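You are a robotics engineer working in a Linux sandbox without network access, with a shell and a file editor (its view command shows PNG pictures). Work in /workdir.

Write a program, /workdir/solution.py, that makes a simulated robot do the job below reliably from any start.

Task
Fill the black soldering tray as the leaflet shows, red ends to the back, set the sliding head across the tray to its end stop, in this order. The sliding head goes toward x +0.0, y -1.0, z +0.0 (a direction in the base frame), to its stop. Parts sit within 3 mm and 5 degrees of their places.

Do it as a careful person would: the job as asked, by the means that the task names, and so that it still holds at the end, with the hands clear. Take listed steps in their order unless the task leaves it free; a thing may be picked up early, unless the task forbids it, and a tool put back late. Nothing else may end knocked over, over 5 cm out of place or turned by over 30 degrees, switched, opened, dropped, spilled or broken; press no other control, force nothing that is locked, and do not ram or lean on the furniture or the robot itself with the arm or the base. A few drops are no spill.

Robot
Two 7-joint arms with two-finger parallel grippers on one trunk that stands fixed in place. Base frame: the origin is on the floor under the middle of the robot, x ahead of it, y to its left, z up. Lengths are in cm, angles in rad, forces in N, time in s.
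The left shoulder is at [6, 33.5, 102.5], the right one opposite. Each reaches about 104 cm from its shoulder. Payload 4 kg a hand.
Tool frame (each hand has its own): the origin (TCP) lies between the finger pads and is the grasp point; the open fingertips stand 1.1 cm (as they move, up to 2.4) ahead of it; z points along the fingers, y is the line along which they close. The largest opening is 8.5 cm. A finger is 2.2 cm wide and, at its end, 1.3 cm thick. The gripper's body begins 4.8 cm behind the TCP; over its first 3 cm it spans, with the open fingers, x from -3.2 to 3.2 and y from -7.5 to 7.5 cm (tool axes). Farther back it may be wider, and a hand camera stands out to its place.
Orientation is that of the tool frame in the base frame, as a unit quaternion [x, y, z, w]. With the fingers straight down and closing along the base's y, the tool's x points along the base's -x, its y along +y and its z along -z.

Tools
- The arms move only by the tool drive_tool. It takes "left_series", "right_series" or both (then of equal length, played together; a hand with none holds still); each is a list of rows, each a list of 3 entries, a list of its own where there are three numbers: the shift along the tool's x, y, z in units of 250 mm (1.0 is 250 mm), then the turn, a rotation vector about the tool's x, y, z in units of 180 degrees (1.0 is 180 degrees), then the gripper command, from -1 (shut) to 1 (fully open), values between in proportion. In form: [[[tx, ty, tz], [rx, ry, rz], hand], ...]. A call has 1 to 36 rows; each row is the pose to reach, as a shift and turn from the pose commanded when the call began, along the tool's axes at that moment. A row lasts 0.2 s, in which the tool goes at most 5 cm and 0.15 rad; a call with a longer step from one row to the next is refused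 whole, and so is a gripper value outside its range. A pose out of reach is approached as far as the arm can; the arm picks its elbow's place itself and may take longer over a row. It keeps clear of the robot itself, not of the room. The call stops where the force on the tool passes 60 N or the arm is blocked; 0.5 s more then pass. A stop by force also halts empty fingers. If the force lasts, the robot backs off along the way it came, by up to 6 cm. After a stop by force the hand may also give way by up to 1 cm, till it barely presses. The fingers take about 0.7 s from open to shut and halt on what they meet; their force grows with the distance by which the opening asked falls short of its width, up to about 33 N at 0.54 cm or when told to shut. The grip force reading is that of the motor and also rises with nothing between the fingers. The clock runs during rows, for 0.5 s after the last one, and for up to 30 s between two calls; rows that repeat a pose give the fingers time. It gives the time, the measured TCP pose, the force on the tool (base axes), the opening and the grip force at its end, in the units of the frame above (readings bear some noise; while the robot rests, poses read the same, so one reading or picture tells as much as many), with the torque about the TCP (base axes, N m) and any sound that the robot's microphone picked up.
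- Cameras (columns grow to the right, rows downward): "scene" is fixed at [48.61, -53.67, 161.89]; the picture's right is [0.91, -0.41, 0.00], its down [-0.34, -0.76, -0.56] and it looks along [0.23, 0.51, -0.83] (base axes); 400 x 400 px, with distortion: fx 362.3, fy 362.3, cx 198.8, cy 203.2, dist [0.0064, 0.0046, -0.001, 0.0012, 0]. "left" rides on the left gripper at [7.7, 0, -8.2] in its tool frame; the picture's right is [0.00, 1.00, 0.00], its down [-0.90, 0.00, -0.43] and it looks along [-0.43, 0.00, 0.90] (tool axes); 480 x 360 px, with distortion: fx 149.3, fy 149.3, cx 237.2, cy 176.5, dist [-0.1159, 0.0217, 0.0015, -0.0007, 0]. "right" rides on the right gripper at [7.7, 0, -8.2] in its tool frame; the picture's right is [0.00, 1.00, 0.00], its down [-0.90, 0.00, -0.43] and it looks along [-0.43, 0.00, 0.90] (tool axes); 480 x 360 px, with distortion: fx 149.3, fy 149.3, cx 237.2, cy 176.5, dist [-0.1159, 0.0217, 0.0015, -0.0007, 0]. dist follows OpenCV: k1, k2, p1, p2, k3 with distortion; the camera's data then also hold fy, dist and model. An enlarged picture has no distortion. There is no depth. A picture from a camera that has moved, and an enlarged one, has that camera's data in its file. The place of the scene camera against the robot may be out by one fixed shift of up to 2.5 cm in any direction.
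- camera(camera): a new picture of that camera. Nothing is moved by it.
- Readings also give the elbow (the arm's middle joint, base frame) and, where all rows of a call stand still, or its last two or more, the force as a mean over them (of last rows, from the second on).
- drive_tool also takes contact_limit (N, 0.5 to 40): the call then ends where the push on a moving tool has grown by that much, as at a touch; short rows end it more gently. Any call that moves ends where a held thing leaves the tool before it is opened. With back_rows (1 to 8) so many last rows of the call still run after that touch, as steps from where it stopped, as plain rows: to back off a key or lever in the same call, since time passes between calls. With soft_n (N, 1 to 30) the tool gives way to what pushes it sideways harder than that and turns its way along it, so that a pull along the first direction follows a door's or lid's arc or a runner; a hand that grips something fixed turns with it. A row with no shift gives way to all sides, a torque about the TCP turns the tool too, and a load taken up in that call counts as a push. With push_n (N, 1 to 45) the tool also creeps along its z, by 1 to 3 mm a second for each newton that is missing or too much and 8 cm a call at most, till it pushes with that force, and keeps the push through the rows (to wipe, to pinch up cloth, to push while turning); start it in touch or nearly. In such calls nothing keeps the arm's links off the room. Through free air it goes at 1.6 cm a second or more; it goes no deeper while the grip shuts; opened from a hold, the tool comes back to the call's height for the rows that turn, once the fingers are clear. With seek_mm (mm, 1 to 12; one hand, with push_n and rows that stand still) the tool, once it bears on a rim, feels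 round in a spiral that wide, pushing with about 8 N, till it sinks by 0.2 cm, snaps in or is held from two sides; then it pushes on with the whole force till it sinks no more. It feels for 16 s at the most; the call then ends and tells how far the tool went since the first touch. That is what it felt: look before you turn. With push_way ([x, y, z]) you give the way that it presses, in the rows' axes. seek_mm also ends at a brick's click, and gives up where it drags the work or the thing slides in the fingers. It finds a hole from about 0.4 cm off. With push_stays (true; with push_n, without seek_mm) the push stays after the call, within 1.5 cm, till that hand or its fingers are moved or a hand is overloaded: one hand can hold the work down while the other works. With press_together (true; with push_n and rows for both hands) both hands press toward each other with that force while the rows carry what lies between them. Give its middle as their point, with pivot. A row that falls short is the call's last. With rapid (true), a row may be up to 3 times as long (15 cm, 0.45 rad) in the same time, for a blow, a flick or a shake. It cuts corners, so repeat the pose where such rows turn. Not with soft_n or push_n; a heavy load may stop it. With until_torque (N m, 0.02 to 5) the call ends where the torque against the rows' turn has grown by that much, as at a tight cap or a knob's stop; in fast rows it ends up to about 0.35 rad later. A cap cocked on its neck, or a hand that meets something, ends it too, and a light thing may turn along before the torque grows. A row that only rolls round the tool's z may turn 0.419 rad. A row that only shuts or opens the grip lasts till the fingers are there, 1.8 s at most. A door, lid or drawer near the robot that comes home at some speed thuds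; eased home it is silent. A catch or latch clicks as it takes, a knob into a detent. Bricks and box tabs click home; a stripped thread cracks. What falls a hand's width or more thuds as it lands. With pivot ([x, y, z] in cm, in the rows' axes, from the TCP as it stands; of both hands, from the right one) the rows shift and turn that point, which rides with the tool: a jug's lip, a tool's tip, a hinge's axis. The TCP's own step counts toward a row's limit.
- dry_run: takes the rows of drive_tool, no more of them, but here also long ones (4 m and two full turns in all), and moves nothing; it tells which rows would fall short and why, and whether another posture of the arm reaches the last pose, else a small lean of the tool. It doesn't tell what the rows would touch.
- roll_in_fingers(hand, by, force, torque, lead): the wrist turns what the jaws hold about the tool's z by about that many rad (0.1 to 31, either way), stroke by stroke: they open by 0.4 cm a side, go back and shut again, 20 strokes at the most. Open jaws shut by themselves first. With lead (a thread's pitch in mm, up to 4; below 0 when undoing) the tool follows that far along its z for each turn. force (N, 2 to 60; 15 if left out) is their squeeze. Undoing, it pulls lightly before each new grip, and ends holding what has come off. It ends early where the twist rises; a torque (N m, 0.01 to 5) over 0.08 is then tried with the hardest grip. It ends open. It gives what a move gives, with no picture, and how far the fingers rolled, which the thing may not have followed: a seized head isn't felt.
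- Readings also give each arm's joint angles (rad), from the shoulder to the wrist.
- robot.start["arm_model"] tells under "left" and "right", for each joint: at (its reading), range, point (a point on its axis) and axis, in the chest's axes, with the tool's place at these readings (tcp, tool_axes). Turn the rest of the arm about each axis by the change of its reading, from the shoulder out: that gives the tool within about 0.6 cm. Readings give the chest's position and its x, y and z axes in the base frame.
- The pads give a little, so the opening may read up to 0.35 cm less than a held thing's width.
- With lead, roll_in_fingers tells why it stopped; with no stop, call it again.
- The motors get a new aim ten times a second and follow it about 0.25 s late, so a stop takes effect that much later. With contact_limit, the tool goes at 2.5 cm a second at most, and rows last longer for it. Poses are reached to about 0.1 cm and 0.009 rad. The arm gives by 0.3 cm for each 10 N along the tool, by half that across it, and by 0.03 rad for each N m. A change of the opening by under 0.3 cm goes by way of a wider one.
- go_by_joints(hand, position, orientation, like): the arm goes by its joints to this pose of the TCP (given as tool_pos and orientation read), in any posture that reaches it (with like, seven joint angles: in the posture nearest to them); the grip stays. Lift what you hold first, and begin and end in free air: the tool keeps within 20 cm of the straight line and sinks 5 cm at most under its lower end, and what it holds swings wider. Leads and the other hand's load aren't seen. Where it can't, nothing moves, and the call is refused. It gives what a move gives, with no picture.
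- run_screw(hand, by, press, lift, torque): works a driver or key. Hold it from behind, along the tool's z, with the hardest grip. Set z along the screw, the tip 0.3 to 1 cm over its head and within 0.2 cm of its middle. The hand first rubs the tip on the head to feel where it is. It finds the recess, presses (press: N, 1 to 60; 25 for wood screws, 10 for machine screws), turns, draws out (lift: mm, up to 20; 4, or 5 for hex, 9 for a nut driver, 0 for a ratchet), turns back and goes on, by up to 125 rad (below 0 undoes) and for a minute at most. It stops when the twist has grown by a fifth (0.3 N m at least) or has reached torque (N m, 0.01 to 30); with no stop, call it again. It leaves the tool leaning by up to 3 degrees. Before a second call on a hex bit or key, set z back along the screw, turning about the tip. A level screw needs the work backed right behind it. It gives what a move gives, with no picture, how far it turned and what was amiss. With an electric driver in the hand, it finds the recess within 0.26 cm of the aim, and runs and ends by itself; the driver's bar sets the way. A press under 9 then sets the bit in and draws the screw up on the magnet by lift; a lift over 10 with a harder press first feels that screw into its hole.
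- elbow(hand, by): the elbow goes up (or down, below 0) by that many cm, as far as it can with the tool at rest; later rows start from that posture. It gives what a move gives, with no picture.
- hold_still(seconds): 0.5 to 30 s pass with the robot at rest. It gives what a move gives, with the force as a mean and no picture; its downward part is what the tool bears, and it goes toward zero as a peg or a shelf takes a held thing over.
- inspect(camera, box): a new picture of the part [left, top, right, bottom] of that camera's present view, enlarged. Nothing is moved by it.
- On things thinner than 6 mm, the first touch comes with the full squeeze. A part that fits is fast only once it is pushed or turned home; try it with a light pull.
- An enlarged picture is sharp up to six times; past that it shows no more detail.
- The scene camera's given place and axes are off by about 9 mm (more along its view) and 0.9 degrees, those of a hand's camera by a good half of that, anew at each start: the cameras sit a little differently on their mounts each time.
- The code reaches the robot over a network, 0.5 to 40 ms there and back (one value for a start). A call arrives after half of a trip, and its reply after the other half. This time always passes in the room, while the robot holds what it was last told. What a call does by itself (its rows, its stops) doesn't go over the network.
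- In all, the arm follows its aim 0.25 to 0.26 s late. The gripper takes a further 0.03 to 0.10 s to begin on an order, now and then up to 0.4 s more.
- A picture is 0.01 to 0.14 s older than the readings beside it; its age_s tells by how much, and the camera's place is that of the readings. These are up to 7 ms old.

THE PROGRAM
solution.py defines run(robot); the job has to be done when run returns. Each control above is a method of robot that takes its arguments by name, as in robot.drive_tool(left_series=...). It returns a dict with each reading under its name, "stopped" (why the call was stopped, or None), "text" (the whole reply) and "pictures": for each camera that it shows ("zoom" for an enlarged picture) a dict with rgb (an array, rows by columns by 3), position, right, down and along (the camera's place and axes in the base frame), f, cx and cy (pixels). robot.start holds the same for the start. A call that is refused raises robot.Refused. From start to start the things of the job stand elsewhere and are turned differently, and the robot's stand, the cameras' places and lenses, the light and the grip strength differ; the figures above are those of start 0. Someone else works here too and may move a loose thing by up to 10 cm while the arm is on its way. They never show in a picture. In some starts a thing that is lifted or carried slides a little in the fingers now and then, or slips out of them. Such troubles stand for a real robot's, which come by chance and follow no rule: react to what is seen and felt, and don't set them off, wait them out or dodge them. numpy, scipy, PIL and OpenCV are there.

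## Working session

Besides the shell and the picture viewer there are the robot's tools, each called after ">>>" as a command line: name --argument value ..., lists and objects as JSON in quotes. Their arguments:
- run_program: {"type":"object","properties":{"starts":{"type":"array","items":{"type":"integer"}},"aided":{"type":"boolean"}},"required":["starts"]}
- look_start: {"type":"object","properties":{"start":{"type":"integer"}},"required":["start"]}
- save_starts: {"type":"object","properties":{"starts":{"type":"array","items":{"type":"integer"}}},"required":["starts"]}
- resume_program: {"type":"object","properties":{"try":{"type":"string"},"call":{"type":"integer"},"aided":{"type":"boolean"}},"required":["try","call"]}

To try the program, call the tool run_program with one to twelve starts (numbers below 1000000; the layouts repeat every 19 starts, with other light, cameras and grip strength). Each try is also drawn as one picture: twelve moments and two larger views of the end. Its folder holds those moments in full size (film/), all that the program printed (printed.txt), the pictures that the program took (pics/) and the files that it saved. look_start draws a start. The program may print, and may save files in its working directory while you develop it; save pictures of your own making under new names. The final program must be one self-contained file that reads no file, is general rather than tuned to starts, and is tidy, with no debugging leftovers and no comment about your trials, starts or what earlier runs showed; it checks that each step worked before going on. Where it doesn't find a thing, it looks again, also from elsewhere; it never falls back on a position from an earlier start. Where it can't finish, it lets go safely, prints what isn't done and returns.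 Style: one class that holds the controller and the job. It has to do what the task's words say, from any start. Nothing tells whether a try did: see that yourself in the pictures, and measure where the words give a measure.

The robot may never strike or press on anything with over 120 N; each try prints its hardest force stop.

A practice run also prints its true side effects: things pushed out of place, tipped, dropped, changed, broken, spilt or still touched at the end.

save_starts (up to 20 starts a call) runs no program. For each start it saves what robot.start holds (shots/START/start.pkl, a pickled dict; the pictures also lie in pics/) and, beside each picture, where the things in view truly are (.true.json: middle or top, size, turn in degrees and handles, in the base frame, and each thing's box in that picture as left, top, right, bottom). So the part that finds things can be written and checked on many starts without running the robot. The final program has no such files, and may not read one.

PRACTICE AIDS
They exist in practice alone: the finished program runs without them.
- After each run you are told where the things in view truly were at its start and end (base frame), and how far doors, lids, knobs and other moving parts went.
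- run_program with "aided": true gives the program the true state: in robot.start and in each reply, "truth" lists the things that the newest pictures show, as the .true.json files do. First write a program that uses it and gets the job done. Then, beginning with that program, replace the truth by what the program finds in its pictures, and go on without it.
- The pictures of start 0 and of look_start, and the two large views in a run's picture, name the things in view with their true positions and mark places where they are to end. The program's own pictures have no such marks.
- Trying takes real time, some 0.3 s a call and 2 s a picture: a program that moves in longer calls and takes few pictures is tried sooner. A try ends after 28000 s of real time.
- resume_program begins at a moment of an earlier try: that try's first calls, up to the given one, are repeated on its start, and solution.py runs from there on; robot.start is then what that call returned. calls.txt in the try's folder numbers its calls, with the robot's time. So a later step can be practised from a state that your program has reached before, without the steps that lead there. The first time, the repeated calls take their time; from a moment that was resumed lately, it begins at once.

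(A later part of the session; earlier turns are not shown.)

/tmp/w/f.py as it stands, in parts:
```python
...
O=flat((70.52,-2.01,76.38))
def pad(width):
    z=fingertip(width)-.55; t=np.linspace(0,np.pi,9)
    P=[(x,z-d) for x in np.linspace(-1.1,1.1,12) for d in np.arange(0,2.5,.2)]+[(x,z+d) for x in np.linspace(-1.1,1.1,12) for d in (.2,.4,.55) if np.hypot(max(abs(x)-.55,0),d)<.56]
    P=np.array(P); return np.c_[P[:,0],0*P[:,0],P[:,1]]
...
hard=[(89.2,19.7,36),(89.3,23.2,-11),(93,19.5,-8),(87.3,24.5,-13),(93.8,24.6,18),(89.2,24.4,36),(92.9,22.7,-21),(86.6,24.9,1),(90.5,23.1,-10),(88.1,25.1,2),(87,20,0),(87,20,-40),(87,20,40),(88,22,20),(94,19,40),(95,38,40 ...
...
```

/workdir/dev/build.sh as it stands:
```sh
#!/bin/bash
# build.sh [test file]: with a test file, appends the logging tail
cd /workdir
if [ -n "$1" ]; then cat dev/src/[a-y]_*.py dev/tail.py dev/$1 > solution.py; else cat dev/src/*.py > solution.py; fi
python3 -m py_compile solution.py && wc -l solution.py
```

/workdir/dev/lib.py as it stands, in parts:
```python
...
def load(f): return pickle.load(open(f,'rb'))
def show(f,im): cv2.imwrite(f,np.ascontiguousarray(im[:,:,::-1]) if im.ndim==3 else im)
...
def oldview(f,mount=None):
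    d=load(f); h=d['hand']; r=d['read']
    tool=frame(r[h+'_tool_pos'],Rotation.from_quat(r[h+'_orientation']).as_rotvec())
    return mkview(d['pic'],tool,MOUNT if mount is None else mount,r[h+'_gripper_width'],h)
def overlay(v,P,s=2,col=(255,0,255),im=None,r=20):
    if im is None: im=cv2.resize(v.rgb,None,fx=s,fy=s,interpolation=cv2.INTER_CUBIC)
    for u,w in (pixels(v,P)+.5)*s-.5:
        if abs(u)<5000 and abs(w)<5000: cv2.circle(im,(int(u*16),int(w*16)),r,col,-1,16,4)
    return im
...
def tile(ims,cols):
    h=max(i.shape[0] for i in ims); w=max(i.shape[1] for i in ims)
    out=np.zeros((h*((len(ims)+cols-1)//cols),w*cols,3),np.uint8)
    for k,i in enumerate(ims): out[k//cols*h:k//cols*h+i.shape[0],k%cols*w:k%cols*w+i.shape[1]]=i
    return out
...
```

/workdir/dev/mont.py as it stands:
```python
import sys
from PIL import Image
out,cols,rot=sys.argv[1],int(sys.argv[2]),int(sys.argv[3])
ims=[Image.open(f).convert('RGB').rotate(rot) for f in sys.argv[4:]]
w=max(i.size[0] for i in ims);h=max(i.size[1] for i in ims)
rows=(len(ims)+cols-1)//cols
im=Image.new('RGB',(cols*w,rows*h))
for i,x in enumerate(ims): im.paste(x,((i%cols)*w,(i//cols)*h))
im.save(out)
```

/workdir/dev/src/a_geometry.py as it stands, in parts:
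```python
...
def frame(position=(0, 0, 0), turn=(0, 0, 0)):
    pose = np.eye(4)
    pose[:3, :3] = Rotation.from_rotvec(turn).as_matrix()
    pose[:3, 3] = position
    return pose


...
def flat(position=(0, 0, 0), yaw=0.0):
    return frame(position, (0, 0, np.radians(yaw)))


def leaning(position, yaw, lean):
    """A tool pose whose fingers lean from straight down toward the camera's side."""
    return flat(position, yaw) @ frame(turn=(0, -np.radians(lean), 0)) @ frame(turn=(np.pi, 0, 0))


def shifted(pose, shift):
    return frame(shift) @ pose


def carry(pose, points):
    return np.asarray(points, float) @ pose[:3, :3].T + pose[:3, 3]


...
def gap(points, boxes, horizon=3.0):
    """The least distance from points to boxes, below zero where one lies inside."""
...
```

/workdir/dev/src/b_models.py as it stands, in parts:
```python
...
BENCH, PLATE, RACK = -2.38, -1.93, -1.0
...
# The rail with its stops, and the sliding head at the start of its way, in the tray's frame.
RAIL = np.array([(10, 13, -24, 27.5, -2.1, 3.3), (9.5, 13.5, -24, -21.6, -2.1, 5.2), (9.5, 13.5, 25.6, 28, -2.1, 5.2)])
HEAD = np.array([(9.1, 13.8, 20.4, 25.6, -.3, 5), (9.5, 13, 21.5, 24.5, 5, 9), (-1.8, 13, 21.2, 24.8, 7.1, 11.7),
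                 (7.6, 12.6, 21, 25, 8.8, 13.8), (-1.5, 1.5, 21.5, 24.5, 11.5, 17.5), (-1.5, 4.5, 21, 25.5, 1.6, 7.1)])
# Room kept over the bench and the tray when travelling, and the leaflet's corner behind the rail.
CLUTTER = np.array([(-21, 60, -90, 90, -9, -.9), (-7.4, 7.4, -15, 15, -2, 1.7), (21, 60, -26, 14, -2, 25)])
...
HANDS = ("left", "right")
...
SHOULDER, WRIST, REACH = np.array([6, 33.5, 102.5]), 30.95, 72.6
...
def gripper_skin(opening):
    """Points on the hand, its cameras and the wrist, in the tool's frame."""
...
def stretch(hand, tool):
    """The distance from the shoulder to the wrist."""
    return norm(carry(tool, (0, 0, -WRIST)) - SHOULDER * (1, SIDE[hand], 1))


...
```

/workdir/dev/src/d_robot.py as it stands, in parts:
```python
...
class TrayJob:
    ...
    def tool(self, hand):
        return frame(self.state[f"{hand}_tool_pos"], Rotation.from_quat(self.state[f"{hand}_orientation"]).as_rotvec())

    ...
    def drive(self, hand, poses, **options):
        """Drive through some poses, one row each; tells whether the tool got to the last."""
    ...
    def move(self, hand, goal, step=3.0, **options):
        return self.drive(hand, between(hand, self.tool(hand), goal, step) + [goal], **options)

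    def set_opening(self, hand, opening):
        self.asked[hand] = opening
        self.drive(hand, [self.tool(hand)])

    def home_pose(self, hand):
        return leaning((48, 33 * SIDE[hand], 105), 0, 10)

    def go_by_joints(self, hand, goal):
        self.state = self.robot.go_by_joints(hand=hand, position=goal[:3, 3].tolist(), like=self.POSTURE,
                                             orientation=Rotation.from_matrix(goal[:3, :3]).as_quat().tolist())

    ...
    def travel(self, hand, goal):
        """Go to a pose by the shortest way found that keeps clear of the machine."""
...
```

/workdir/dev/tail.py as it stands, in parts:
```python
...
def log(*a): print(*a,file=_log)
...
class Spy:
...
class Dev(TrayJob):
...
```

View /tmp/w/o.png

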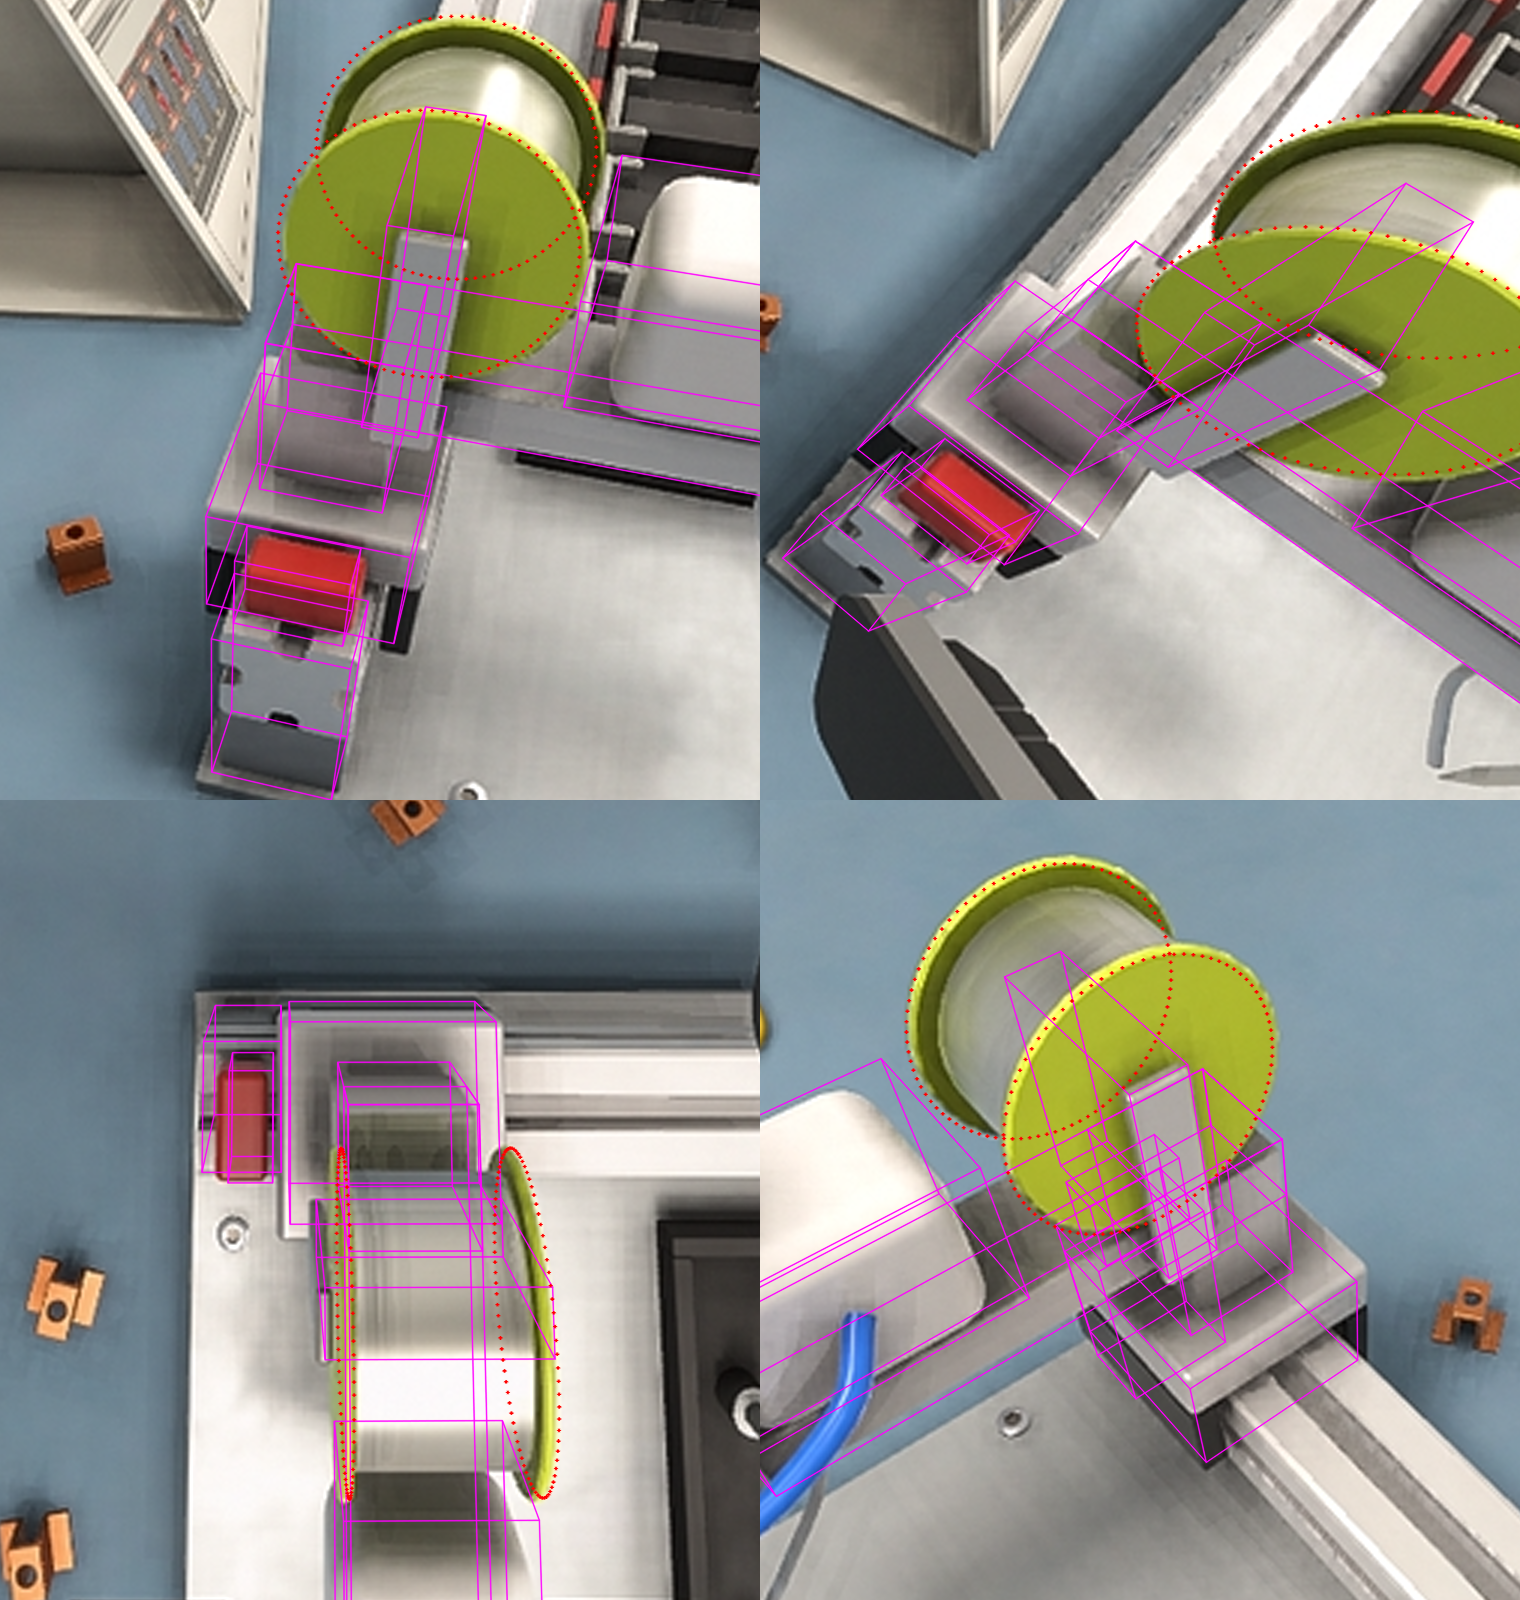

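```bash
cd /workdir; python3 - <<'E'
p='dev/src/b_models.py'; s=open(p).read()
a=s.index("RAIL = np.array"); b=s.index("# Room kept over")
s=s[:a]+'''RAIL = np.array([(10, 13, -24, 27.5, -2.1, 3.3), (10.2, 12.8, -24, -21.6, 3, 5.1), (10.2, 12.8, 25.6, 26.9, 3, 5.1)])
SPOOL = [(10.05 - 2.55 * np.cos(a), 10.05 + 2.55 * np.cos(a), 21.4, 24.6, 8.6, 11.2 + 2.55 * np.sin(a + .26))
         for a in np.arange(6) * .26]
HEAD = np.array([(9.2, 13.7, 20.5, 25.5, 1.3, 4.7), (10.1, 12.8, 21.7, 24.3, 4.7, 8.6), (0, 12.8, 21.7, 24.3, 7, 8.6),
                 (9.5, 10.7, 21.1, 24.9, 7.4, 11.9), (-1.8, 7.1, 21.2, 24.8, 7.1, 11.7), (-1.5, 1.5, 21.5, 24.5, 11.5, 17.6),
                 (-1.5, 4.5, 20, 25.5, 1.6, 9), *SPOOL])
'''+s[b:]
open(p,'w').write(s)
E
cat > /tmp/w/g.py <<'E'
src=open('/tmp/w/f.py').read().split("for x,y,a in hard:")[0]; exec(src)
from multiprocessing import Pool
def one(c):
    x,y,a=c; res=[]; w=1.2; o=2.4
    sk=gripper_skin(o); cl=pad(w)
    for yw,lean,roll in product(range(-190,101,10),range(-60,61,5),(0,-10,10,-20,20,-30,30,-40,40)):
        turn=flat(yaw=yw)@frame(turn=(np.radians(roll),0,0))@leaning((0,0,0),0,lean)
        if not REACH-7<stretch('left',flat((x,y,74.7))@shifted(turn,(0,0,1.8)))<REACH+1.5: continue
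        face=carry(turn,cl); side=turn[:3,1]
        low=face[:,2].min()-abs(side[2])*(o/2+.7)
        rise=-.6-low; ms=[]
        for s in (1,-1):
            f=face+s*side*w/2+(0,0,rise); ms.append(f[f[:,2]<.7].mean(0) if (f[:,2]<.6).any() else None)
        if any(m is None for m in ms): continue
        m=np.mean(ms,0); T=flat((x,y,74.7))@shifted(turn,(-m[0],-m[1],rise))
        if stretch('left',T)>REACH+.3: continue
        pts=carry(inv(O)@T,sk)
        if pts[sk[:,2]<-1,2].min()<BENCH+.2: continue
        res.append((-round(gap(pts,B),1),yw,lean,roll,round(stretch('left',T),1)))
    res.sort()
    return c,[next((tuple(map(float,r)) for r in res if abs(r[3])==k),None) for k in (0,10,20,30,40)]
with Pool(8) as p:
    for c,r in p.map(one,hard): print(c,*[None if q is None else f'c={-q[0]} yaw {q[1]:.0f} L {q[2]:.0f} r {q[3]:.0f} |' for q in r])
E
nproc; time python3 /tmp/w/g.py
```

```text
2
(89.2, 19.7, 36) c=-0.8 yaw -150 L -30 r 0 | c=-0.6 yaw -160 L -35 r -10 | c=-0.7 yaw -170 L -40 r -20 | None None
(89.3, 23.2, -11) c=-0.7 yaw 0 L 35 r 0 | c=-0.3 yaw -20 L 25 r -10 | c=0.3 yaw -190 L -25 r 20 | None None
(93, 19.5, -8) c=0.3 yaw -40 L 35 r 0 | c=-0.2 yaw -50 L 35 r 10 | c=0.2 yaw -30 L 45 r -20 | None None
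(87.3, 24.5, -13) c=-0.9 yaw -60 L 55 r 0 | c=-0.7 yaw -180 L -20 r 10 | c=0.3 yaw 20 L 10 r -20 | None None
(93.8, 24.6, 18) c=1.9 yaw -20 L 30 r 0 | c=2.2 yaw -20 L 35 r -10 | c=2.7 yaw -30 L 45 r -20 | None None
(89.2, 24.4, 36) c=-0.5 yaw -20 L 25 r 0 | c=0.0 yaw -190 L -25 r 10 | c=1.0 yaw -180 L -20 r 20 | None None
(92.9, 22.7, -21) c=0.1 yaw -30 L 35 r 0 | c=0.8 yaw -20 L 35 r -10 | c=1.8 yaw -20 L 35 r -20 | None None
(86.6, 24.9, 1) c=-0.9 yaw -190 L -15 r 0 | c=-0.4 yaw -180 L -15 r 10 | c=0.2 yaw 20 L 10 r -20 | None None
(90.5, 23.1, -10) c=-0.2 yaw -30 L 25 r 0 | c=-0.1 yaw -190 L -25 r 10 | c=1.0 yaw -190 L -25 r 20 | None None
(88.1, 25.1, 2) c=-0.3 yaw -60 L 60 r 0 | c=-0.1 yaw -180 L -20 r 10 | c=0.9 yaw -170 L -15 r 20 | None None
(87, 20, 0) c=-1.1 yaw 0 L 20 r 0 | c=-1.2 yaw -170 L -25 r -10 | c=-0.9 yaw -20 L 25 r -20 | None None
(87, 20, -40) c=-1.1 yaw 0 L 20 r 0 | c=-1.2 yaw -170 L -25 r -10 | c=-0.9 yaw -20 L 25 r -20 | None None
(87, 20, 40) c=-1.1 yaw 0 L 20 r 0 | c=-1.2 yaw -170 L -25 r -10 | c=-0.9 yaw -20 L 25 r -20 | None None
(88, 22, 20) c=-0.9 yaw -30 L 20 r 0 | c=-0.9 yaw -30 L 35 r -10 | c=-0.5 yaw 10 L 15 r -20 | None None
(94, 19, 40) c=0.6 yaw -40 L 40 r 0 | c=0.3 yaw -30 L 40 r -10 | c=0.8 yaw -30 L 45 r -20 | None None
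(95, 38, 40) c=3.0 yaw -190 L -45 r 0 | c=3.0 yaw -190 L -45 r -10 | c=3.0 yaw -190 L -50 r 20 | None None
real	0m25.965s
user	0m44.573s
sys	0m6.204s
```

```bash
cd /workdir; cat > /tmp/w/g2.py <<'E'
src=open('/tmp/w/f.py').read().split("for x,y,a in hard:")[0]; exec(src)
from multiprocessing import Pool
C=[]
for o in (0,8.5):
  sk=gripper_skin(o)
  for yw,lean,roll in product(range(-190,101,10),range(-70,71,5),range(-40,41,8)):
    turn=flat(yaw=yw)@frame(turn=(np.radians(roll),0,0))@leaning((0,0,0),0,lean)
    p=carry(turn,sk); tips=sk[:,2]>0
    for s in ((1,-1) if o and roll==0 else (0,)):
        sel=tips&(sk[:,1]*s>=0); i=np.flatnonzero(sel)[p[sel,2].argmin()]
        if p[~tips,2].min()<p[i,2]: continue
        low=p[sel&(p[:,2]<p[i,2]+.8)].mean(0); low[2]=p[i,2]
        T=shifted(turn,-low); C.append((o,yw,lean,roll,T,carry(T,(0,0,-WRIST)),(p-low).astype(np.float32)))
W=np.array([c[5] for c in C])
def one(c):
    x,y=c; res=[]; P=np.array([x,y,74.25]); st=norm(W+P-SHOULDER,axis=1)
    for i in np.flatnonzero((st<REACH+.4)&(st>REACH-5)):
        res.append((-round(gap(C[i][6]+(P-O[:3,3]),B),1),*C[i][:4]))
    res.sort()
    return c,[next((r for r in res if r[1]==k),None) for k in (0,8.5)]
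with Pool(2) as p:
    for c,r in p.map(one,list(product((86.6,89.2,93),(16,18,20,22,24)))): print(c,*[None if q is None else f'c={-q[0]} o {q[1]} yaw {q[2]:.0f} L {q[3]:.0f} r {q[4]:.0f} |' for q in r])
E
time python3 /tmp/w/g2.py
```

```text
(86.6, 16) c=-0.4 o 0 yaw -10 L 20 r 8 | c=-0.3 o 8.5 yaw -180 L -20 r 8 |
(86.6, 18) c=-0.9 o 0 yaw -170 L -25 r -8 | c=-0.6 o 8.5 yaw -180 L -20 r 0 |
(86.6, 20) c=-0.8 o 0 yaw -170 L -10 r 40 | c=-0.9 o 8.5 yaw -180 L -20 r 0 |
(86.6, 22) c=-0.3 o 0 yaw -180 L -15 r 40 | c=-0.5 o 8.5 yaw -70 L 65 r -16 |
(86.6, 24) c=0.3 o 0 yaw -170 L -10 r 40 | c=0.0 o 8.5 yaw -90 L 50 r 40 |
(89.2, 16) c=0.3 o 0 yaw -180 L -30 r -16 | c=0.7 o 8.5 yaw -180 L -25 r 8 |
(89.2, 18) c=-0.3 o 0 yaw -180 L -30 r -24 | c=0.3 o 8.5 yaw 0 L 25 r -8 |
(89.2, 20) c=-0.0 o 0 yaw -170 L -15 r 40 | c=0.3 o 8.5 yaw -20 L 25 r 0 |
(89.2, 22) c=1.0 o 0 yaw -170 L -15 r 40 | c=0.4 o 8.5 yaw 70 L -20 r -40 |
(89.2, 24) c=1.9 o 0 yaw 40 L -5 r -40 | c=1.2 o 8.5 yaw 70 L -20 r -40 |
(93, 16) c=0.3 o 0 yaw 0 L 35 r 8 | c=1.2 o 8.5 yaw -40 L 50 r 0 |
(93, 18) c=0.1 o 0 yaw -40 L 45 r -8 | c=1.9 o 8.5 yaw -30 L 40 r 0 |
(93, 20) c=0.6 o 0 yaw -30 L 40 r -16 | c=2.2 o 8.5 yaw -30 L 40 r 0 |
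(93, 22) c=1.1 o 0 yaw 60 L -10 r -40 | c=2.7 o 8.5 yaw -20 L 35 r 0 |
(93, 24) c=2.7 o 0 yaw -20 L 40 r -32 | c=3.0 o 8.5 yaw -190 L -30 r 0 |
real	0m43.315s
user	1m8.579s
sys	0m8.769s
```

```bash
cd /workdir; python3 dev/mont.py /tmp/w/o.png 3 0 runs/004_start1/leaf.png runs/004_start1/leaf[0-7].png; python3 -c "
from PIL import Image; print(Image.open('/tmp/w/o.png').size)"
```

```text
(1440, 1080)
```

View /tmp/w/o.png

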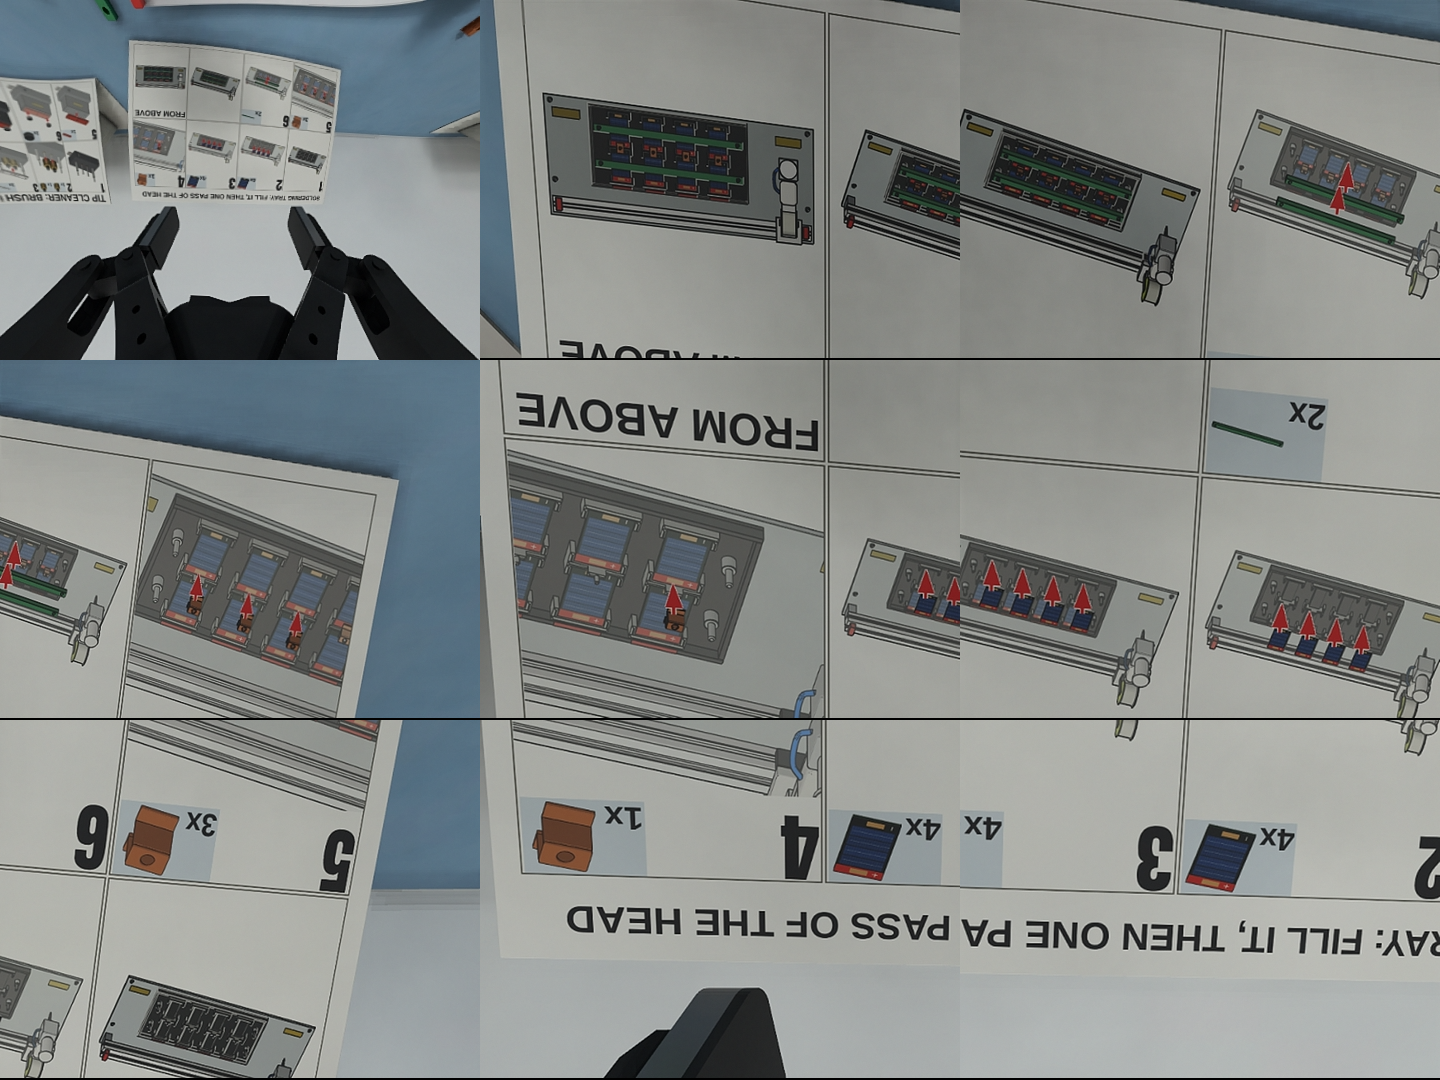

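```bash
cd /workdir; cat > /tmp/w/g3.py <<'E'
src=open('/tmp/w/f.py').read().split("for x,y,a in hard:")[0]; exec(src)
from multiprocessing import Pool
def one(c):
    x,y,a=c; res=[]; w=1.2; o=2.4
    sk=gripper_skin(o); cl=pad(w)
    for yw,lean,roll in product(range(-190,101,10),range(-60,61,5),(0,-10,10)):
        if abs((yw-a+45)%90-45)>26: continue
        turn=flat(yaw=yw)@frame(turn=(np.radians(roll),0,0))@leaning((0,0,0),0,lean)
        if not REACH-7<stretch('left',flat((x,y,74.7))@shifted(turn,(0,0,1.8)))<REACH+1.5: continue
        face=carry(turn,cl); side=turn[:3,1]
        low=face[:,2].min()-abs(side[2])*(o/2+.7)
        rise=-.45-low; ms=[]
        for s in (1,-1):
            f=face+s*side*w/2+(0,0,rise); ms.append(f[f[:,2]<.7].mean(0) if (f[:,2]<.6).any() else None)
        if any(m is None for m in ms): continue
        m=np.mean(ms,0); T=flat((x,y,74.7))@shifted(turn,(-m[0],-m[1],rise))
        if stretch('left',T)>REACH+.3: continue
        pts=carry(inv(O)@T,sk)
        if pts[sk[:,2]<-1,2].min()<BENCH+.2: continue
        res.append(([round(gap(pts,np.vstack([RAIL,CLUTTER[2:],HEAD-(0,0,s,s,0,0)])),1) for s in (0,2,4,6,8)],yw,lean,roll))
    return c,[[max([(r[0][k],*r[1:]) for r in res if abs(r[3])<=ro]) for ro in (0,10)] for k in range(5)]
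with Pool(2) as p:
    for c,r in p.map(one,hard[:-1]): print(c,*[f'{q[0][0]}/{q[1][0]} ({q[1][1]},{q[1][2]},{q[1][3]}) |' for q in r])
E
time python3 /tmp/w/g3.py
```

```text
(89.2, 19.7, 36) -0.8/-0.6 (20,35,10) | -0.8/-0.7 (-30,30,-10) | -0.9/-0.5 (10,20,-10) | -0.9/-0.1 (20,20,-10) | 0.0/0.5 (20,20,-10) |
(89.3, 23.2, -11) -0.8/-0.3 (0,20,-10) | -0.2/0.3 (10,20,-10) | 0.3/1.1 (0,20,-10) | 0.3/1.1 (0,20,-10) | 0.3/1.1 (0,20,-10) |
(93, 19.5, -8) -0.7/-0.2 (-30,40,-10) | 0.0/0.2 (-10,30,-10) | 0.6/0.7 (-10,30,-10) | 1.0/1.1 (0,30,-10) | 1.1/1.1 (0,30,-10) |
(87.3, 24.5, -13) -1.0/-0.7 (0,30,-10) | -0.3/0.3 (10,15,-10) | -0.2/0.3 (10,15,-10) | -0.2/0.3 (10,15,-10) | -0.2/0.3 (10,15,-10) |
(93.8, 24.6, 18) 0.4/0.9 (0,30,-10) | 0.9/0.9 (0,30,0) | 0.9/0.9 (30,30,-10) | 0.9/1.7 (30,30,-10) | 0.9/1.7 (30,30,-10) |
(89.2, 24.4, 36) -0.7/-0.2 (10,20,-10) | -0.6/0.5 (20,20,-10) | 0.0/0.9 (10,20,-10) | 0.0/0.9 (10,20,-10) | 0.0/0.9 (10,20,-10) |
(92.9, 22.7, -21) 0.1/0.8 (-20,35,-10) | 0.3/0.8 (-20,35,-10) | 0.9/1.4 (-40,45,-10) | 1.2/1.4 (-40,45,-10) | 1.2/1.4 (-40,45,-10) |
(86.6, 24.9, 1) -1.0/-0.4 (0,15,-10) | -0.1/-0.1 (0,15,0) | -0.1/-0.1 (0,15,0) | -0.1/-0.1 (0,15,0) | -0.1/-0.1 (0,15,0) |
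(90.5, 23.1, -10) -0.1/-0.1 (-10,25,-10) | -0.1/1.0 (-10,25,-10) | 0.6/1.0 (-10,25,-10) | 0.8/1.0 (-10,25,-10) | 0.9/1.1 (0,25,10) |
(88.1, 25.1, 2) -0.5/-0.1 (0,20,-10) | 0.3/0.8 (20,15,-10) | 0.5/0.9 (20,15,-10) | 0.5/0.9 (20,15,-10) | 0.5/0.9 (20,15,-10) |
(87, 20, 0) -1.1/-1.1 (0,20,0) | -1.1/-1.0 (-20,20,-10) | -1.0/-0.9 (0,25,-10) | -0.7/-0.0 (10,15,-10) | -0.2/-0.0 (10,15,-10) |
(87, 20, -40) -1.3/-1.1 (30,15,-10) | -1.2/-1.0 (-20,20,-10) | -1.0/-0.9 (-40,35,-10) | -1.1/-0.7 (30,15,-10) | -0.9/-0.2 (-20,20,-10) |
(87, 20, 40) -1.2/-1.1 (30,15,-10) | -1.1/-1.1 (30,20,-10) | -1.0/-0.9 (-40,35,-10) | -1.0/-0.5 (20,15,-10) | -0.5/-0.4 (20,15,-10) |
(88, 22, 20) -1.1/-1.0 (30,25,-10) | -0.8/-0.7 (-50,50,-10) | -0.5/0.4 (0,20,-10) | 0.4/0.4 (0,20,0) | 0.4/0.4 (0,20,0) |
(94, 19, 40) 0.6/0.6 (-40,40,0) | 0.6/0.6 (-30,35,0) | 0.8/0.9 (-40,50,-10) | 0.8/1.0 (-30,30,10) | 0.9/1.0 (-30,30,10) |
real	0m22.499s
user	0m33.918s
sys	0m7.157s
```

```bash
cd /workdir; ls runs/005_start1 runs/006_start1 | tr '\n' ' '; cat runs/006_start1/solution.py | tail -40
```

```text
runs/005_start1: calls.txt film film.png pics printed.txt sc.pkl sc.png sc_l.pkl sc_l.png side.pkl side.png side_z.pkl side_z.png solution.py top.pkl top.png top_z.pkl top_z.png v0.pkl v0.png v0_0.pkl v0_0.png v0_1.pkl v0_1.png v0_2.pkl v0_2.png v0_3.pkl v0_3.png v0_all.pkl v0_all.png v1.pkl v1.png v1_0.pkl v1_0.png v1_1.pkl v1_1.png v1_2.pkl v1_2.png v1_3.pkl v1_3.png v1_all.pkl v1_all.png v2.pkl v2.png v2_0.pkl v2_0.png v2_1.pkl v2_1.png v2_2.pkl v2_2.png v2_3.pkl v2_3.png v2_all.pkl v2_all.png v3.pkl v3.png v3_0.pkl v3_0.png v3_1.pkl v3_1.png v3_2.pkl v3_2.png v3_3.pkl v3_3.png v3_all.pkl v3_all.png v4.pkl v4.png v4_0.pkl v4_0.png v4_1.pkl v4_1.png v4_2.pkl v4_2.png v4_3.pkl v4_3.png v4_all.pkl v4_all.png v5.pkl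 v5.png v5_0.pkl v5_0.png v5_1.pkl v5_1.png v5_2.pkl v5_2.png v5_3.pkl v5_3.png v5_all.pkl v5_all.png v6.pkl v6.png v6_0.pkl v6_0.png v6_1.pkl v6_1.png v6_2.pkl v6_2.png v6_3.pkl v6_3.png v6_all.pkl v6_all.png v7.pkl v7.png v7_0.pkl v7_0.png v7_1.pkl v7_1.png v7_2.pkl v7_2.png v7_3.pkl v7_3.png v7_all.pkl v7_all.png  runs/006_start1: b0.pkl b0.png b0_0.pkl b0_0.png b0_1.pkl b0_1.png b0_all.pkl b0_all.png b1.pkl b1.png b1_0.pkl b1_0.png b1_1.pkl b1_1.png b1_all.pkl b1_all.png b2.pkl b2.png b2_0.pkl b2_0.png b2_1.pkl b2_1.png b2_all.pkl b2_all.png calls.txt film film.png fing0.pkl fing0.png fing0_z.pkl fing0_z.png fing1.pkl fing1.png fing1_z.pkl fing1_z.png fing2.pkl fing2.png fing2_z.pkl fing2_z.png fing3.pkl fing3.png fing3_z.pkl fing3_z.png fing4.pkl fing4.png fing4_z.pkl fing4_z.png g0.pkl g0.png g0_0.pkl g0_0.png g0_all.pkl g0_all.png g1.pkl g1.png g1_0.pkl g1_0.png g1_all.pkl g1_all.png g2.pkl g2.png g2_0.pkl g2_0.png g3.pkl g3.png g3_0.pkl g3_0.png l0.pkl l0.png l0_0.pkl l0_0.png l0_all.pkl l0_all.png l1.pkl l1.png l1_0.pkl l1_0.png l1_all.pkl l1_all.png l2.pkl l2.png l2_0.pkl l2_0.png l2_all.pkl l2_all.png l3.pkl l3.png l3_0.pkl l3_0.png l3_all.pkl l3_all.png m0.pkl m0.png m0_all.pkl m0_all.png m1.pkl m1.png m1_all.pkl m1_all.png m2.pkl m2.png m2_all.pkl m2_all.png m3.pkl m3.png m3_all.pkl m3_all.png p0.pkl p0.png p0_0.pkl p0_0.png p0_all.pkl p0_all.png p1.pkl p1.png p1_0.pkl p1_0.png p1_all.pkl p1_all.png p2.pkl p2.png p2_0.pkl p2_0.png p2_all.pkl p2_all.png pics printed.txt solution.py t0.pkl t0.png t0_all.pkl t0_all.png t1.pkl t1.png t1_all.pkl t1_all.png t2.pkl t2.png t2_all.pkl t2_all.png t3.pkl t3.png t3_all.pkl t3_all.png t4.pkl t4.png t4_all.pkl t4_all.png     b.joints('left',[52,33,105],lean(0,10),like)
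    b.joints('right',[52,-28,105],lean(0,10),like)
    # own fingers
    b.move('right',[66,-32,92],lean(0,25))
    for i,g in enumerate((1,0.2,-0.15,-0.6,-1)):
        b.move('right',[66,-32,92],grip=g,hold=4)
        b.shot('right',f'fing{i}'); z=robot.inspect(camera='right',box=[150,170,330,305]); b.save(f'fing{i}_z',z,'zoom','right')
    b.move('right',[66,-32,92],grip=1)
    # bars
    for k,(p,R) in enumerate([([66,-33,90],lean(0,25)),([62,-33,80],lean(0,25)),([72,-42,80],lean(90,30))]):
        b.move('right',p,R); b.shot('right',f'b{k}')
        b.zoom('right',f'b{k}_all',[72,-33,75],half=130)
        b.zoom('right',f'b{k}_0',[59,-31,75],half=40); b.zoom('right',f'b{k}_1',[85,-32,75],half=40)
    # left: tray for calibration
    b.move('right',[52,-28,105],lean(0,10))
    for k,(p,R) in enumerate([([66,4,88],lean(0,22)),([70,2,88],lean(-90,22)),([62,2,88],lean(-170,5)),([66,3,88],lean(-45,40)),([66,0,86],lean(0,0))]):
        b.move('left',[p[0],p[1],100] if k==0 else p,R); b.move('left',p,R)
        b.shot('left',f't{k}'); b.zoom('left',f't{k}_all',[70.5,-2,76],half=130)
    b.move('left',[58,5,100],lean(0,15))
    for k,(p,R) in enumerate([([55,12,84],lean(0,25)),([55,26,80],lean(0,12)),([53,22,82],lean(-60,35))]):
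        b.move('left',p,R); b.shot('left',f'p{k}'); b.zoom('left',f'p{k}_all',[57,20,75.5],half=130)
        b.zoom('left',f'p{k}_0',[57.5,22.3 if k else 15.6,75.5],half=50)
    b.move('left',[55,35,95],lean(0,25))
    for k,(p,R) in enumerate([([66,36,80],lean(0,25)),([63,36,80],lean(0,45)),([68,40,80],lean(-90,40)),([68,36,80],lean(-150,0))]):
        b.move('left',p,R); b.shot('left',f'l{k}'); b.zoom('left',f'l{k}_all',[72,28,78],half=150)
        b.zoom('left',f'l{k}_0',[68.4,31.8,74.7],half=35)
    b.move('left',[66,38,100],lean(-90,20))
    for k,(p,R) in enumerate([([76,38,90],lean(-90,45)),([82,33,94],lean(-20,35)),([76,25,100],lean(0,25)),([60,22,94],lean(0,45))]):
        b.move('left',p,R); b.shot('left',f'm{k}'); b.zoom('left',f'm{k}_all',[77,21,84],half=130)
    # the left camera looks at the right gripper
    b.move('left',[55,22,105],lean(0,25))
    b.move('left',[55,14,108],lean(-90,70))
    b.move('right',[55,-14,104],lean(0,0),grip=-0.15,hold=4)
    b.shot('left','g0'); b.zoom('left','g0_all',[55,-14,112],half=110); b.zoom('left','g0_0',[55,-14,105],half=40)
    b.move('right',[55,-14,104],lean(90,0))
    b.shot('left','g1'); b.zoom('left','g1_all',[55,-14,112],half=110); b.zoom('left','g1_0',[55,-14,105],half=40)
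    b.move('right',[55,-14,104],grip=-0.6,hold=4)
    b.shot('left','g2'); b.zoom('left','g2_0',[55,-14,105],half=40)
    b.move('right',[55,-14,104],grip=1,hold=4)
    b.shot('left','g3'); b.zoom('left','g3_0',[55,-14,105],half=40)
```

```bash
cd /workdir; cat > /tmp/w/h.py <<'E'
exec(open('/workdir/dev/lib.py').read())
ims=[]
for n in ('g0_all','g1_all'):
    f=f'runs/006_start1/{n}.pkl'; v=oldview(f); r=load(f)['read']
    T=frame(r['right_tool_pos'],Rotation.from_quat(r['right_orientation']).as_rotvec())
    ims.append(cv2.resize(v.rgb,None,fx=1.7,fy=1.7,interpolation=cv2.INTER_CUBIC)[::-1,::-1])
    ims.append(overlay(v,carry(T,gripper_skin(round(r['right_gripper_width'],1))),1.7,r=10)[::-1,::-1])
show('/tmp/w/o.png',tile(ims,2))
E
python3 /tmp/w/h.py
```

```text
(no output)
```

View /tmp/w/o.png

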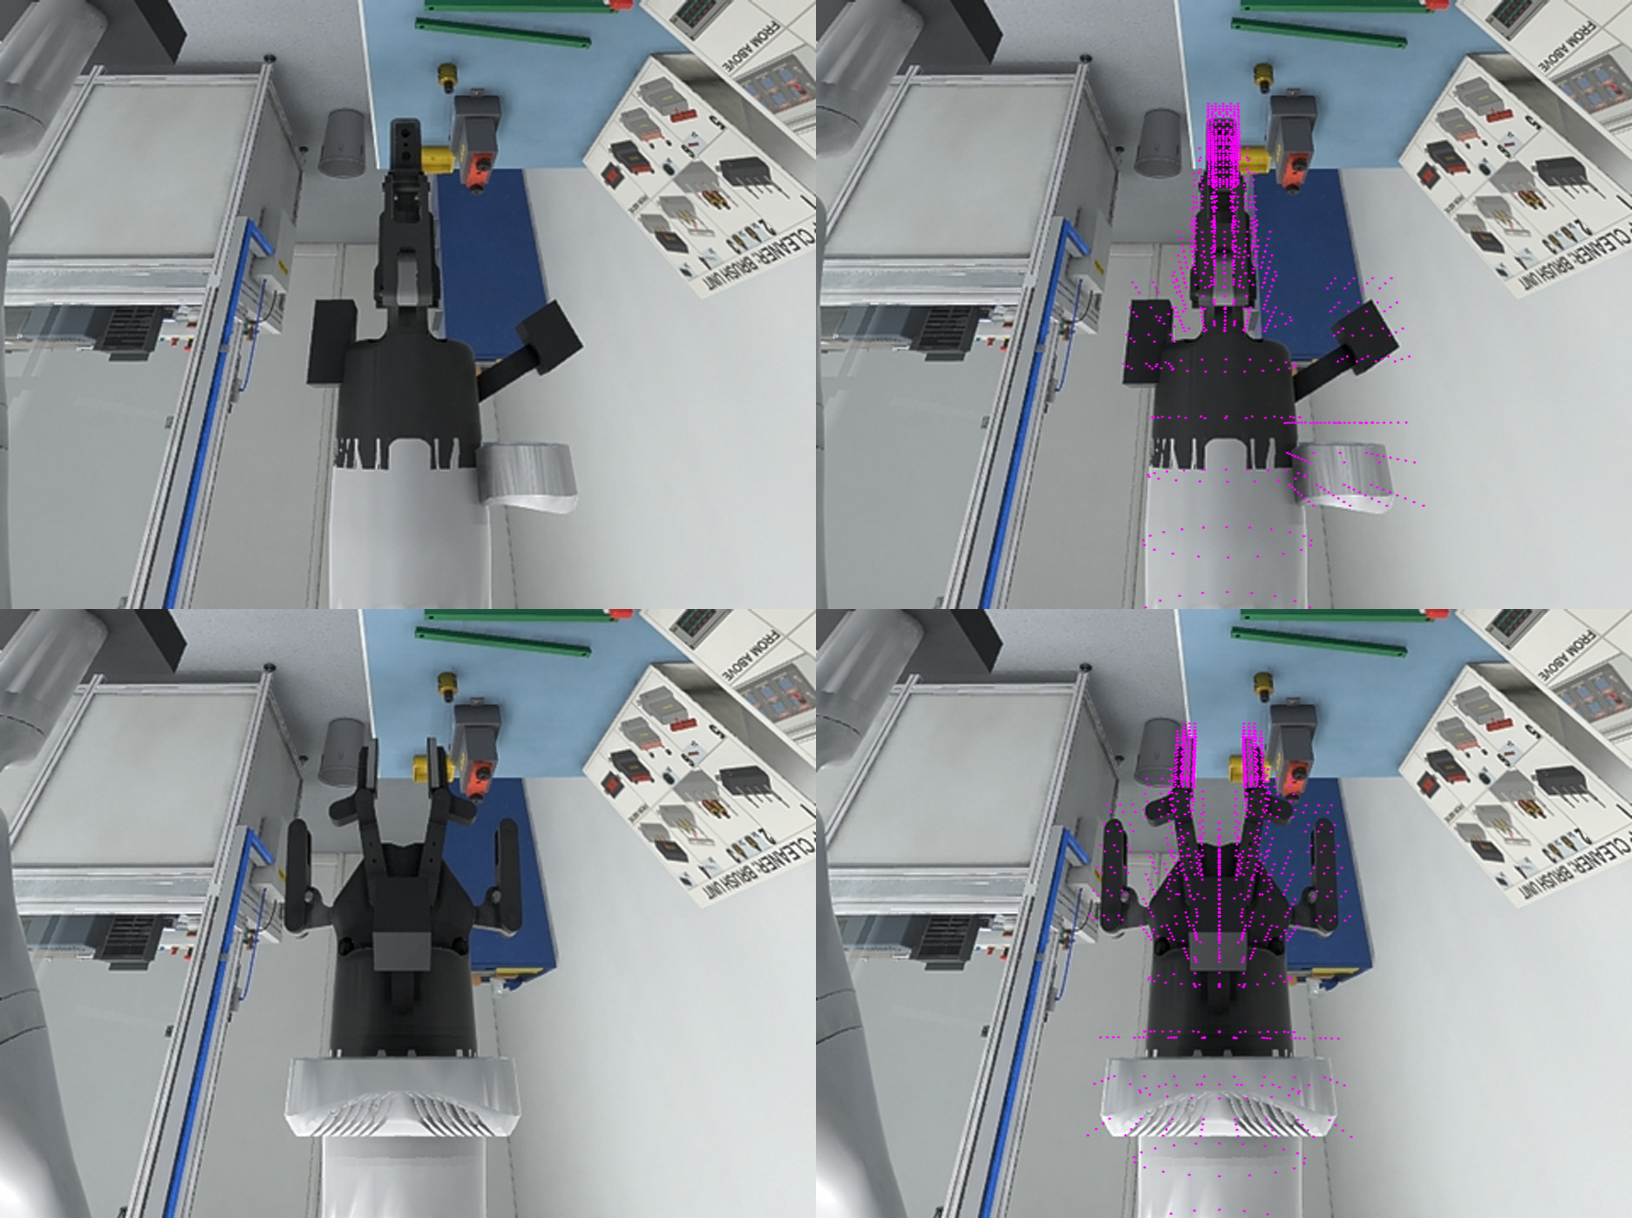

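```bash
cd /workdir; cat > dev/t_probe.py <<'E'
def run(robot):
    j=Dev(Spy(robot))
    for h in HANDS: j.go_by_joints(h,j.home_pose(h))
    h='left'; j.tray=flat((70.52,-2.01,76.38)); j.set_opening(h,1.0)
    def probe(name,T,way,expect):
        j.travel(h,shifted(T,(0,0,3))); j.move(h,T)
        n=int(norm(way)/.15); ok=j.drive(h,[shifted(T,np.array(way)*k/n) for k in range(1,n+1)],contact_limit=3)
        log('PROBE',name,'free' if ok else 'touch',j.tool(h)[:3,3],'expected',expect)
        j.move(h,T); j.move(h,shifted(T,(0,0,6)))
    probe('handle top',leaning((70.5,21,98),0,0),(0,0,-3),96.4)
    probe('knuckle',leaning((70.5,27.7,92.5),0,0),(0,0,-5),90.7)
    probe('spool top',leaning((80.55,21,94),0,10),(0,0,-4.5),92.6)
    probe('spool back',leaning((83.5,21,93.5),0,15),(0,0,-5),91)
    probe('stop',leaning((82,25.2,85.5),0,10)@frame((0,0,0)),(0,0,-1),0) if 0 else None
    probe('rail',leaning((82,10,83.5),0,22),(0,0,-2.5),82.1)
    j.travel(h,leaning((60,21,100),-90,0)); j.travel(h,leaning((60,21,100),-180,0))
    probe('rear box',leaning((65.8,21,88),-180,0),(0,0,-4.5),85.6)
    probe('camera',leaning((62.3,21,88),0,0),(0,0,-4.5),85.8)
    j.travel(h,j.home_pose(h))
E
dev/build.sh t_probe.py
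```

```text
638 solution.py
```

>>> run_program --starts '[0]' --aided true

```text
start 0: the program crashed; ended at 40 s after 14 calls; force stops 0; side effects: none; picture: runs/011_start0/film.png
truly, at the start (base frame, cm): red-ended solar panel middle [55.1, 23.0, 75.5], turned -177.0 degrees; red-ended solar panel middle [55.4, 16.3, 75.5], turned -175.0 degrees; red-ended solar panel middle [55.7, 9.6, 75.5], turned 4.0 degrees; red-ended solar panel middle [56.1, 2.9, 75.5], turned -178.0 degrees; red-ended solar panel middle [56.4, -3.7, 75.5], turned 2.0 degrees; red-ended solar panel middle [56.7, -10.4, 75.5], turned -177.0 degrees; red-ended solar panel middle [57.1, -17.1, 75.5], turned -179.0 degrees; red-ended solar panel middle [57.4, -23.8, 75.5], turned 3.0 degrees; copper link middle [65.4, 32.3, 74.7], turned -24.0 degrees; copper link middle [69.4, 30.1, 74.7], turned 9.0 degrees; copper link middle [89.2, 19.7, 74.7], turned 36.0 degrees; hold-down bar middle [70.2, -30.8, 74.6], turned -3.0 degrees; hold-down bar middle [68.3, -36.9, 74.6], turned 7.0 degrees; sliding head middle [76.1, 21.0, 85.6], slid to 0.0 (shut 0.0, open 41.0)
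truly, at the end (base frame, cm): red-ended solar panel middle [55.1, 23.0, 75.5], turned -177.0 degrees; red-ended solar panel middle [55.4, 16.3, 75.5], turned -175.0 degrees; red-ended solar panel middle [55.7, 9.6, 75.5], turned 4.0 degrees; red-ended solar panel middle [56.1, 2.9, 75.5], turned -178.0 degrees; red-ended solar panel middle [56.4, -3.7, 75.5], turned 2.0 degrees; red-ended solar panel middle [56.7, -10.4, 75.5], turned -177.0 degrees; red-ended solar panel middle [57.1, -17.1, 75.5], turned -179.0 degrees; red-ended solar panel middle [57.4, -23.8, 75.5], turned 3.0 degrees; copper link middle [65.4, 32.3, 74.7], turned -24.0 degrees; copper link middle [69.4, 30.1, 74.7], turned 9.0 degrees; copper link middle [75.8, 29.5, 74.7], turned -14.0 degrees; copper link middle [89.2, 19.7, 74.7], turned 36.0 degrees; hold-down bar middle [70.2, -30.8, 74.6], turned -3.0 degrees; hold-down bar middle [68.3, -36.9, 74.6], turned 7.0 degrees; sliding head middle [76.1, 21.0, 85.6], slid to 0.0 (shut 0.0, open 41.0); yellow test lead middle [77.5, 47.8, 74.3]
truly, parts that move: sliding head slides from 0 (shut) to 410 (open) mm: 0 at the start, 0 to 0 on the way, 0 at the end
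Traceback (most recent call last):
  File "solution.py", line 631, in run
    probe('spool top',leaning((80.55,21,94),0,10),(0,0,-4.5),92.6)
    ~~~~~^^^^^^^^^^^^^^^^^^^^^^^^^^^^^^^^^^^^^^^^^^^^^^^^^^^^^^^^^
  File "solution.py", line 625, in probe
    j.travel(h,shifted(T,(0,0,3))); j.move(h,T)
    ~~~~~~~~^^^^^^^^^^^^^^^^^^^^^^
  File "solution.py", line 490, in travel
    raise Mishap("the arm did not get through")
<run_path>.Mishap: the arm did not get through
```

```bash
cd /workdir; grep -E "PROBE|contact_limit" runs/011_start0/log.txt | cut -c1-220; cat runs/011_start0/printed.txt | tail -5
```

```text
  [6] t=24.3 drive l n=20 p=[70.57, 20.88, 96.54] F=[-0.8, 0.1, 0.1] w=0.9 g=0.1 q=[0.2, 0.9, -0.0, 0.6, 0.0, 1.6, -0.2] {'contact_limit': 3} stopped in row 12 (left hand): the force on the tool changed by as much as was
PROBE handle top touch [70.57 20.88 96.54] expected 96.4
  [11] t=35.9 drive l n=33 p=[70.52, 27.58, 87.75] F=[-1.0, -0.1, -0.6] w=0.9 g=0.0 q=[0.1, 1.0, -0.0, 0.9, 0.0, 1.3, -0.1] {'contact_limit': 3} 
PROBE knuckle free [70.52 27.58 87.75] expected 90.7
    j.travel(h,shifted(T,(0,0,3))); j.move(h,T)
    ~~~~~~~~^^^^^^^^^^^^^^^^^^^^^^
  File "solution.py", line 490, in travel
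    raise Mishap("the arm did not get through")
<run_path>.Mishap: the arm did not get through
```

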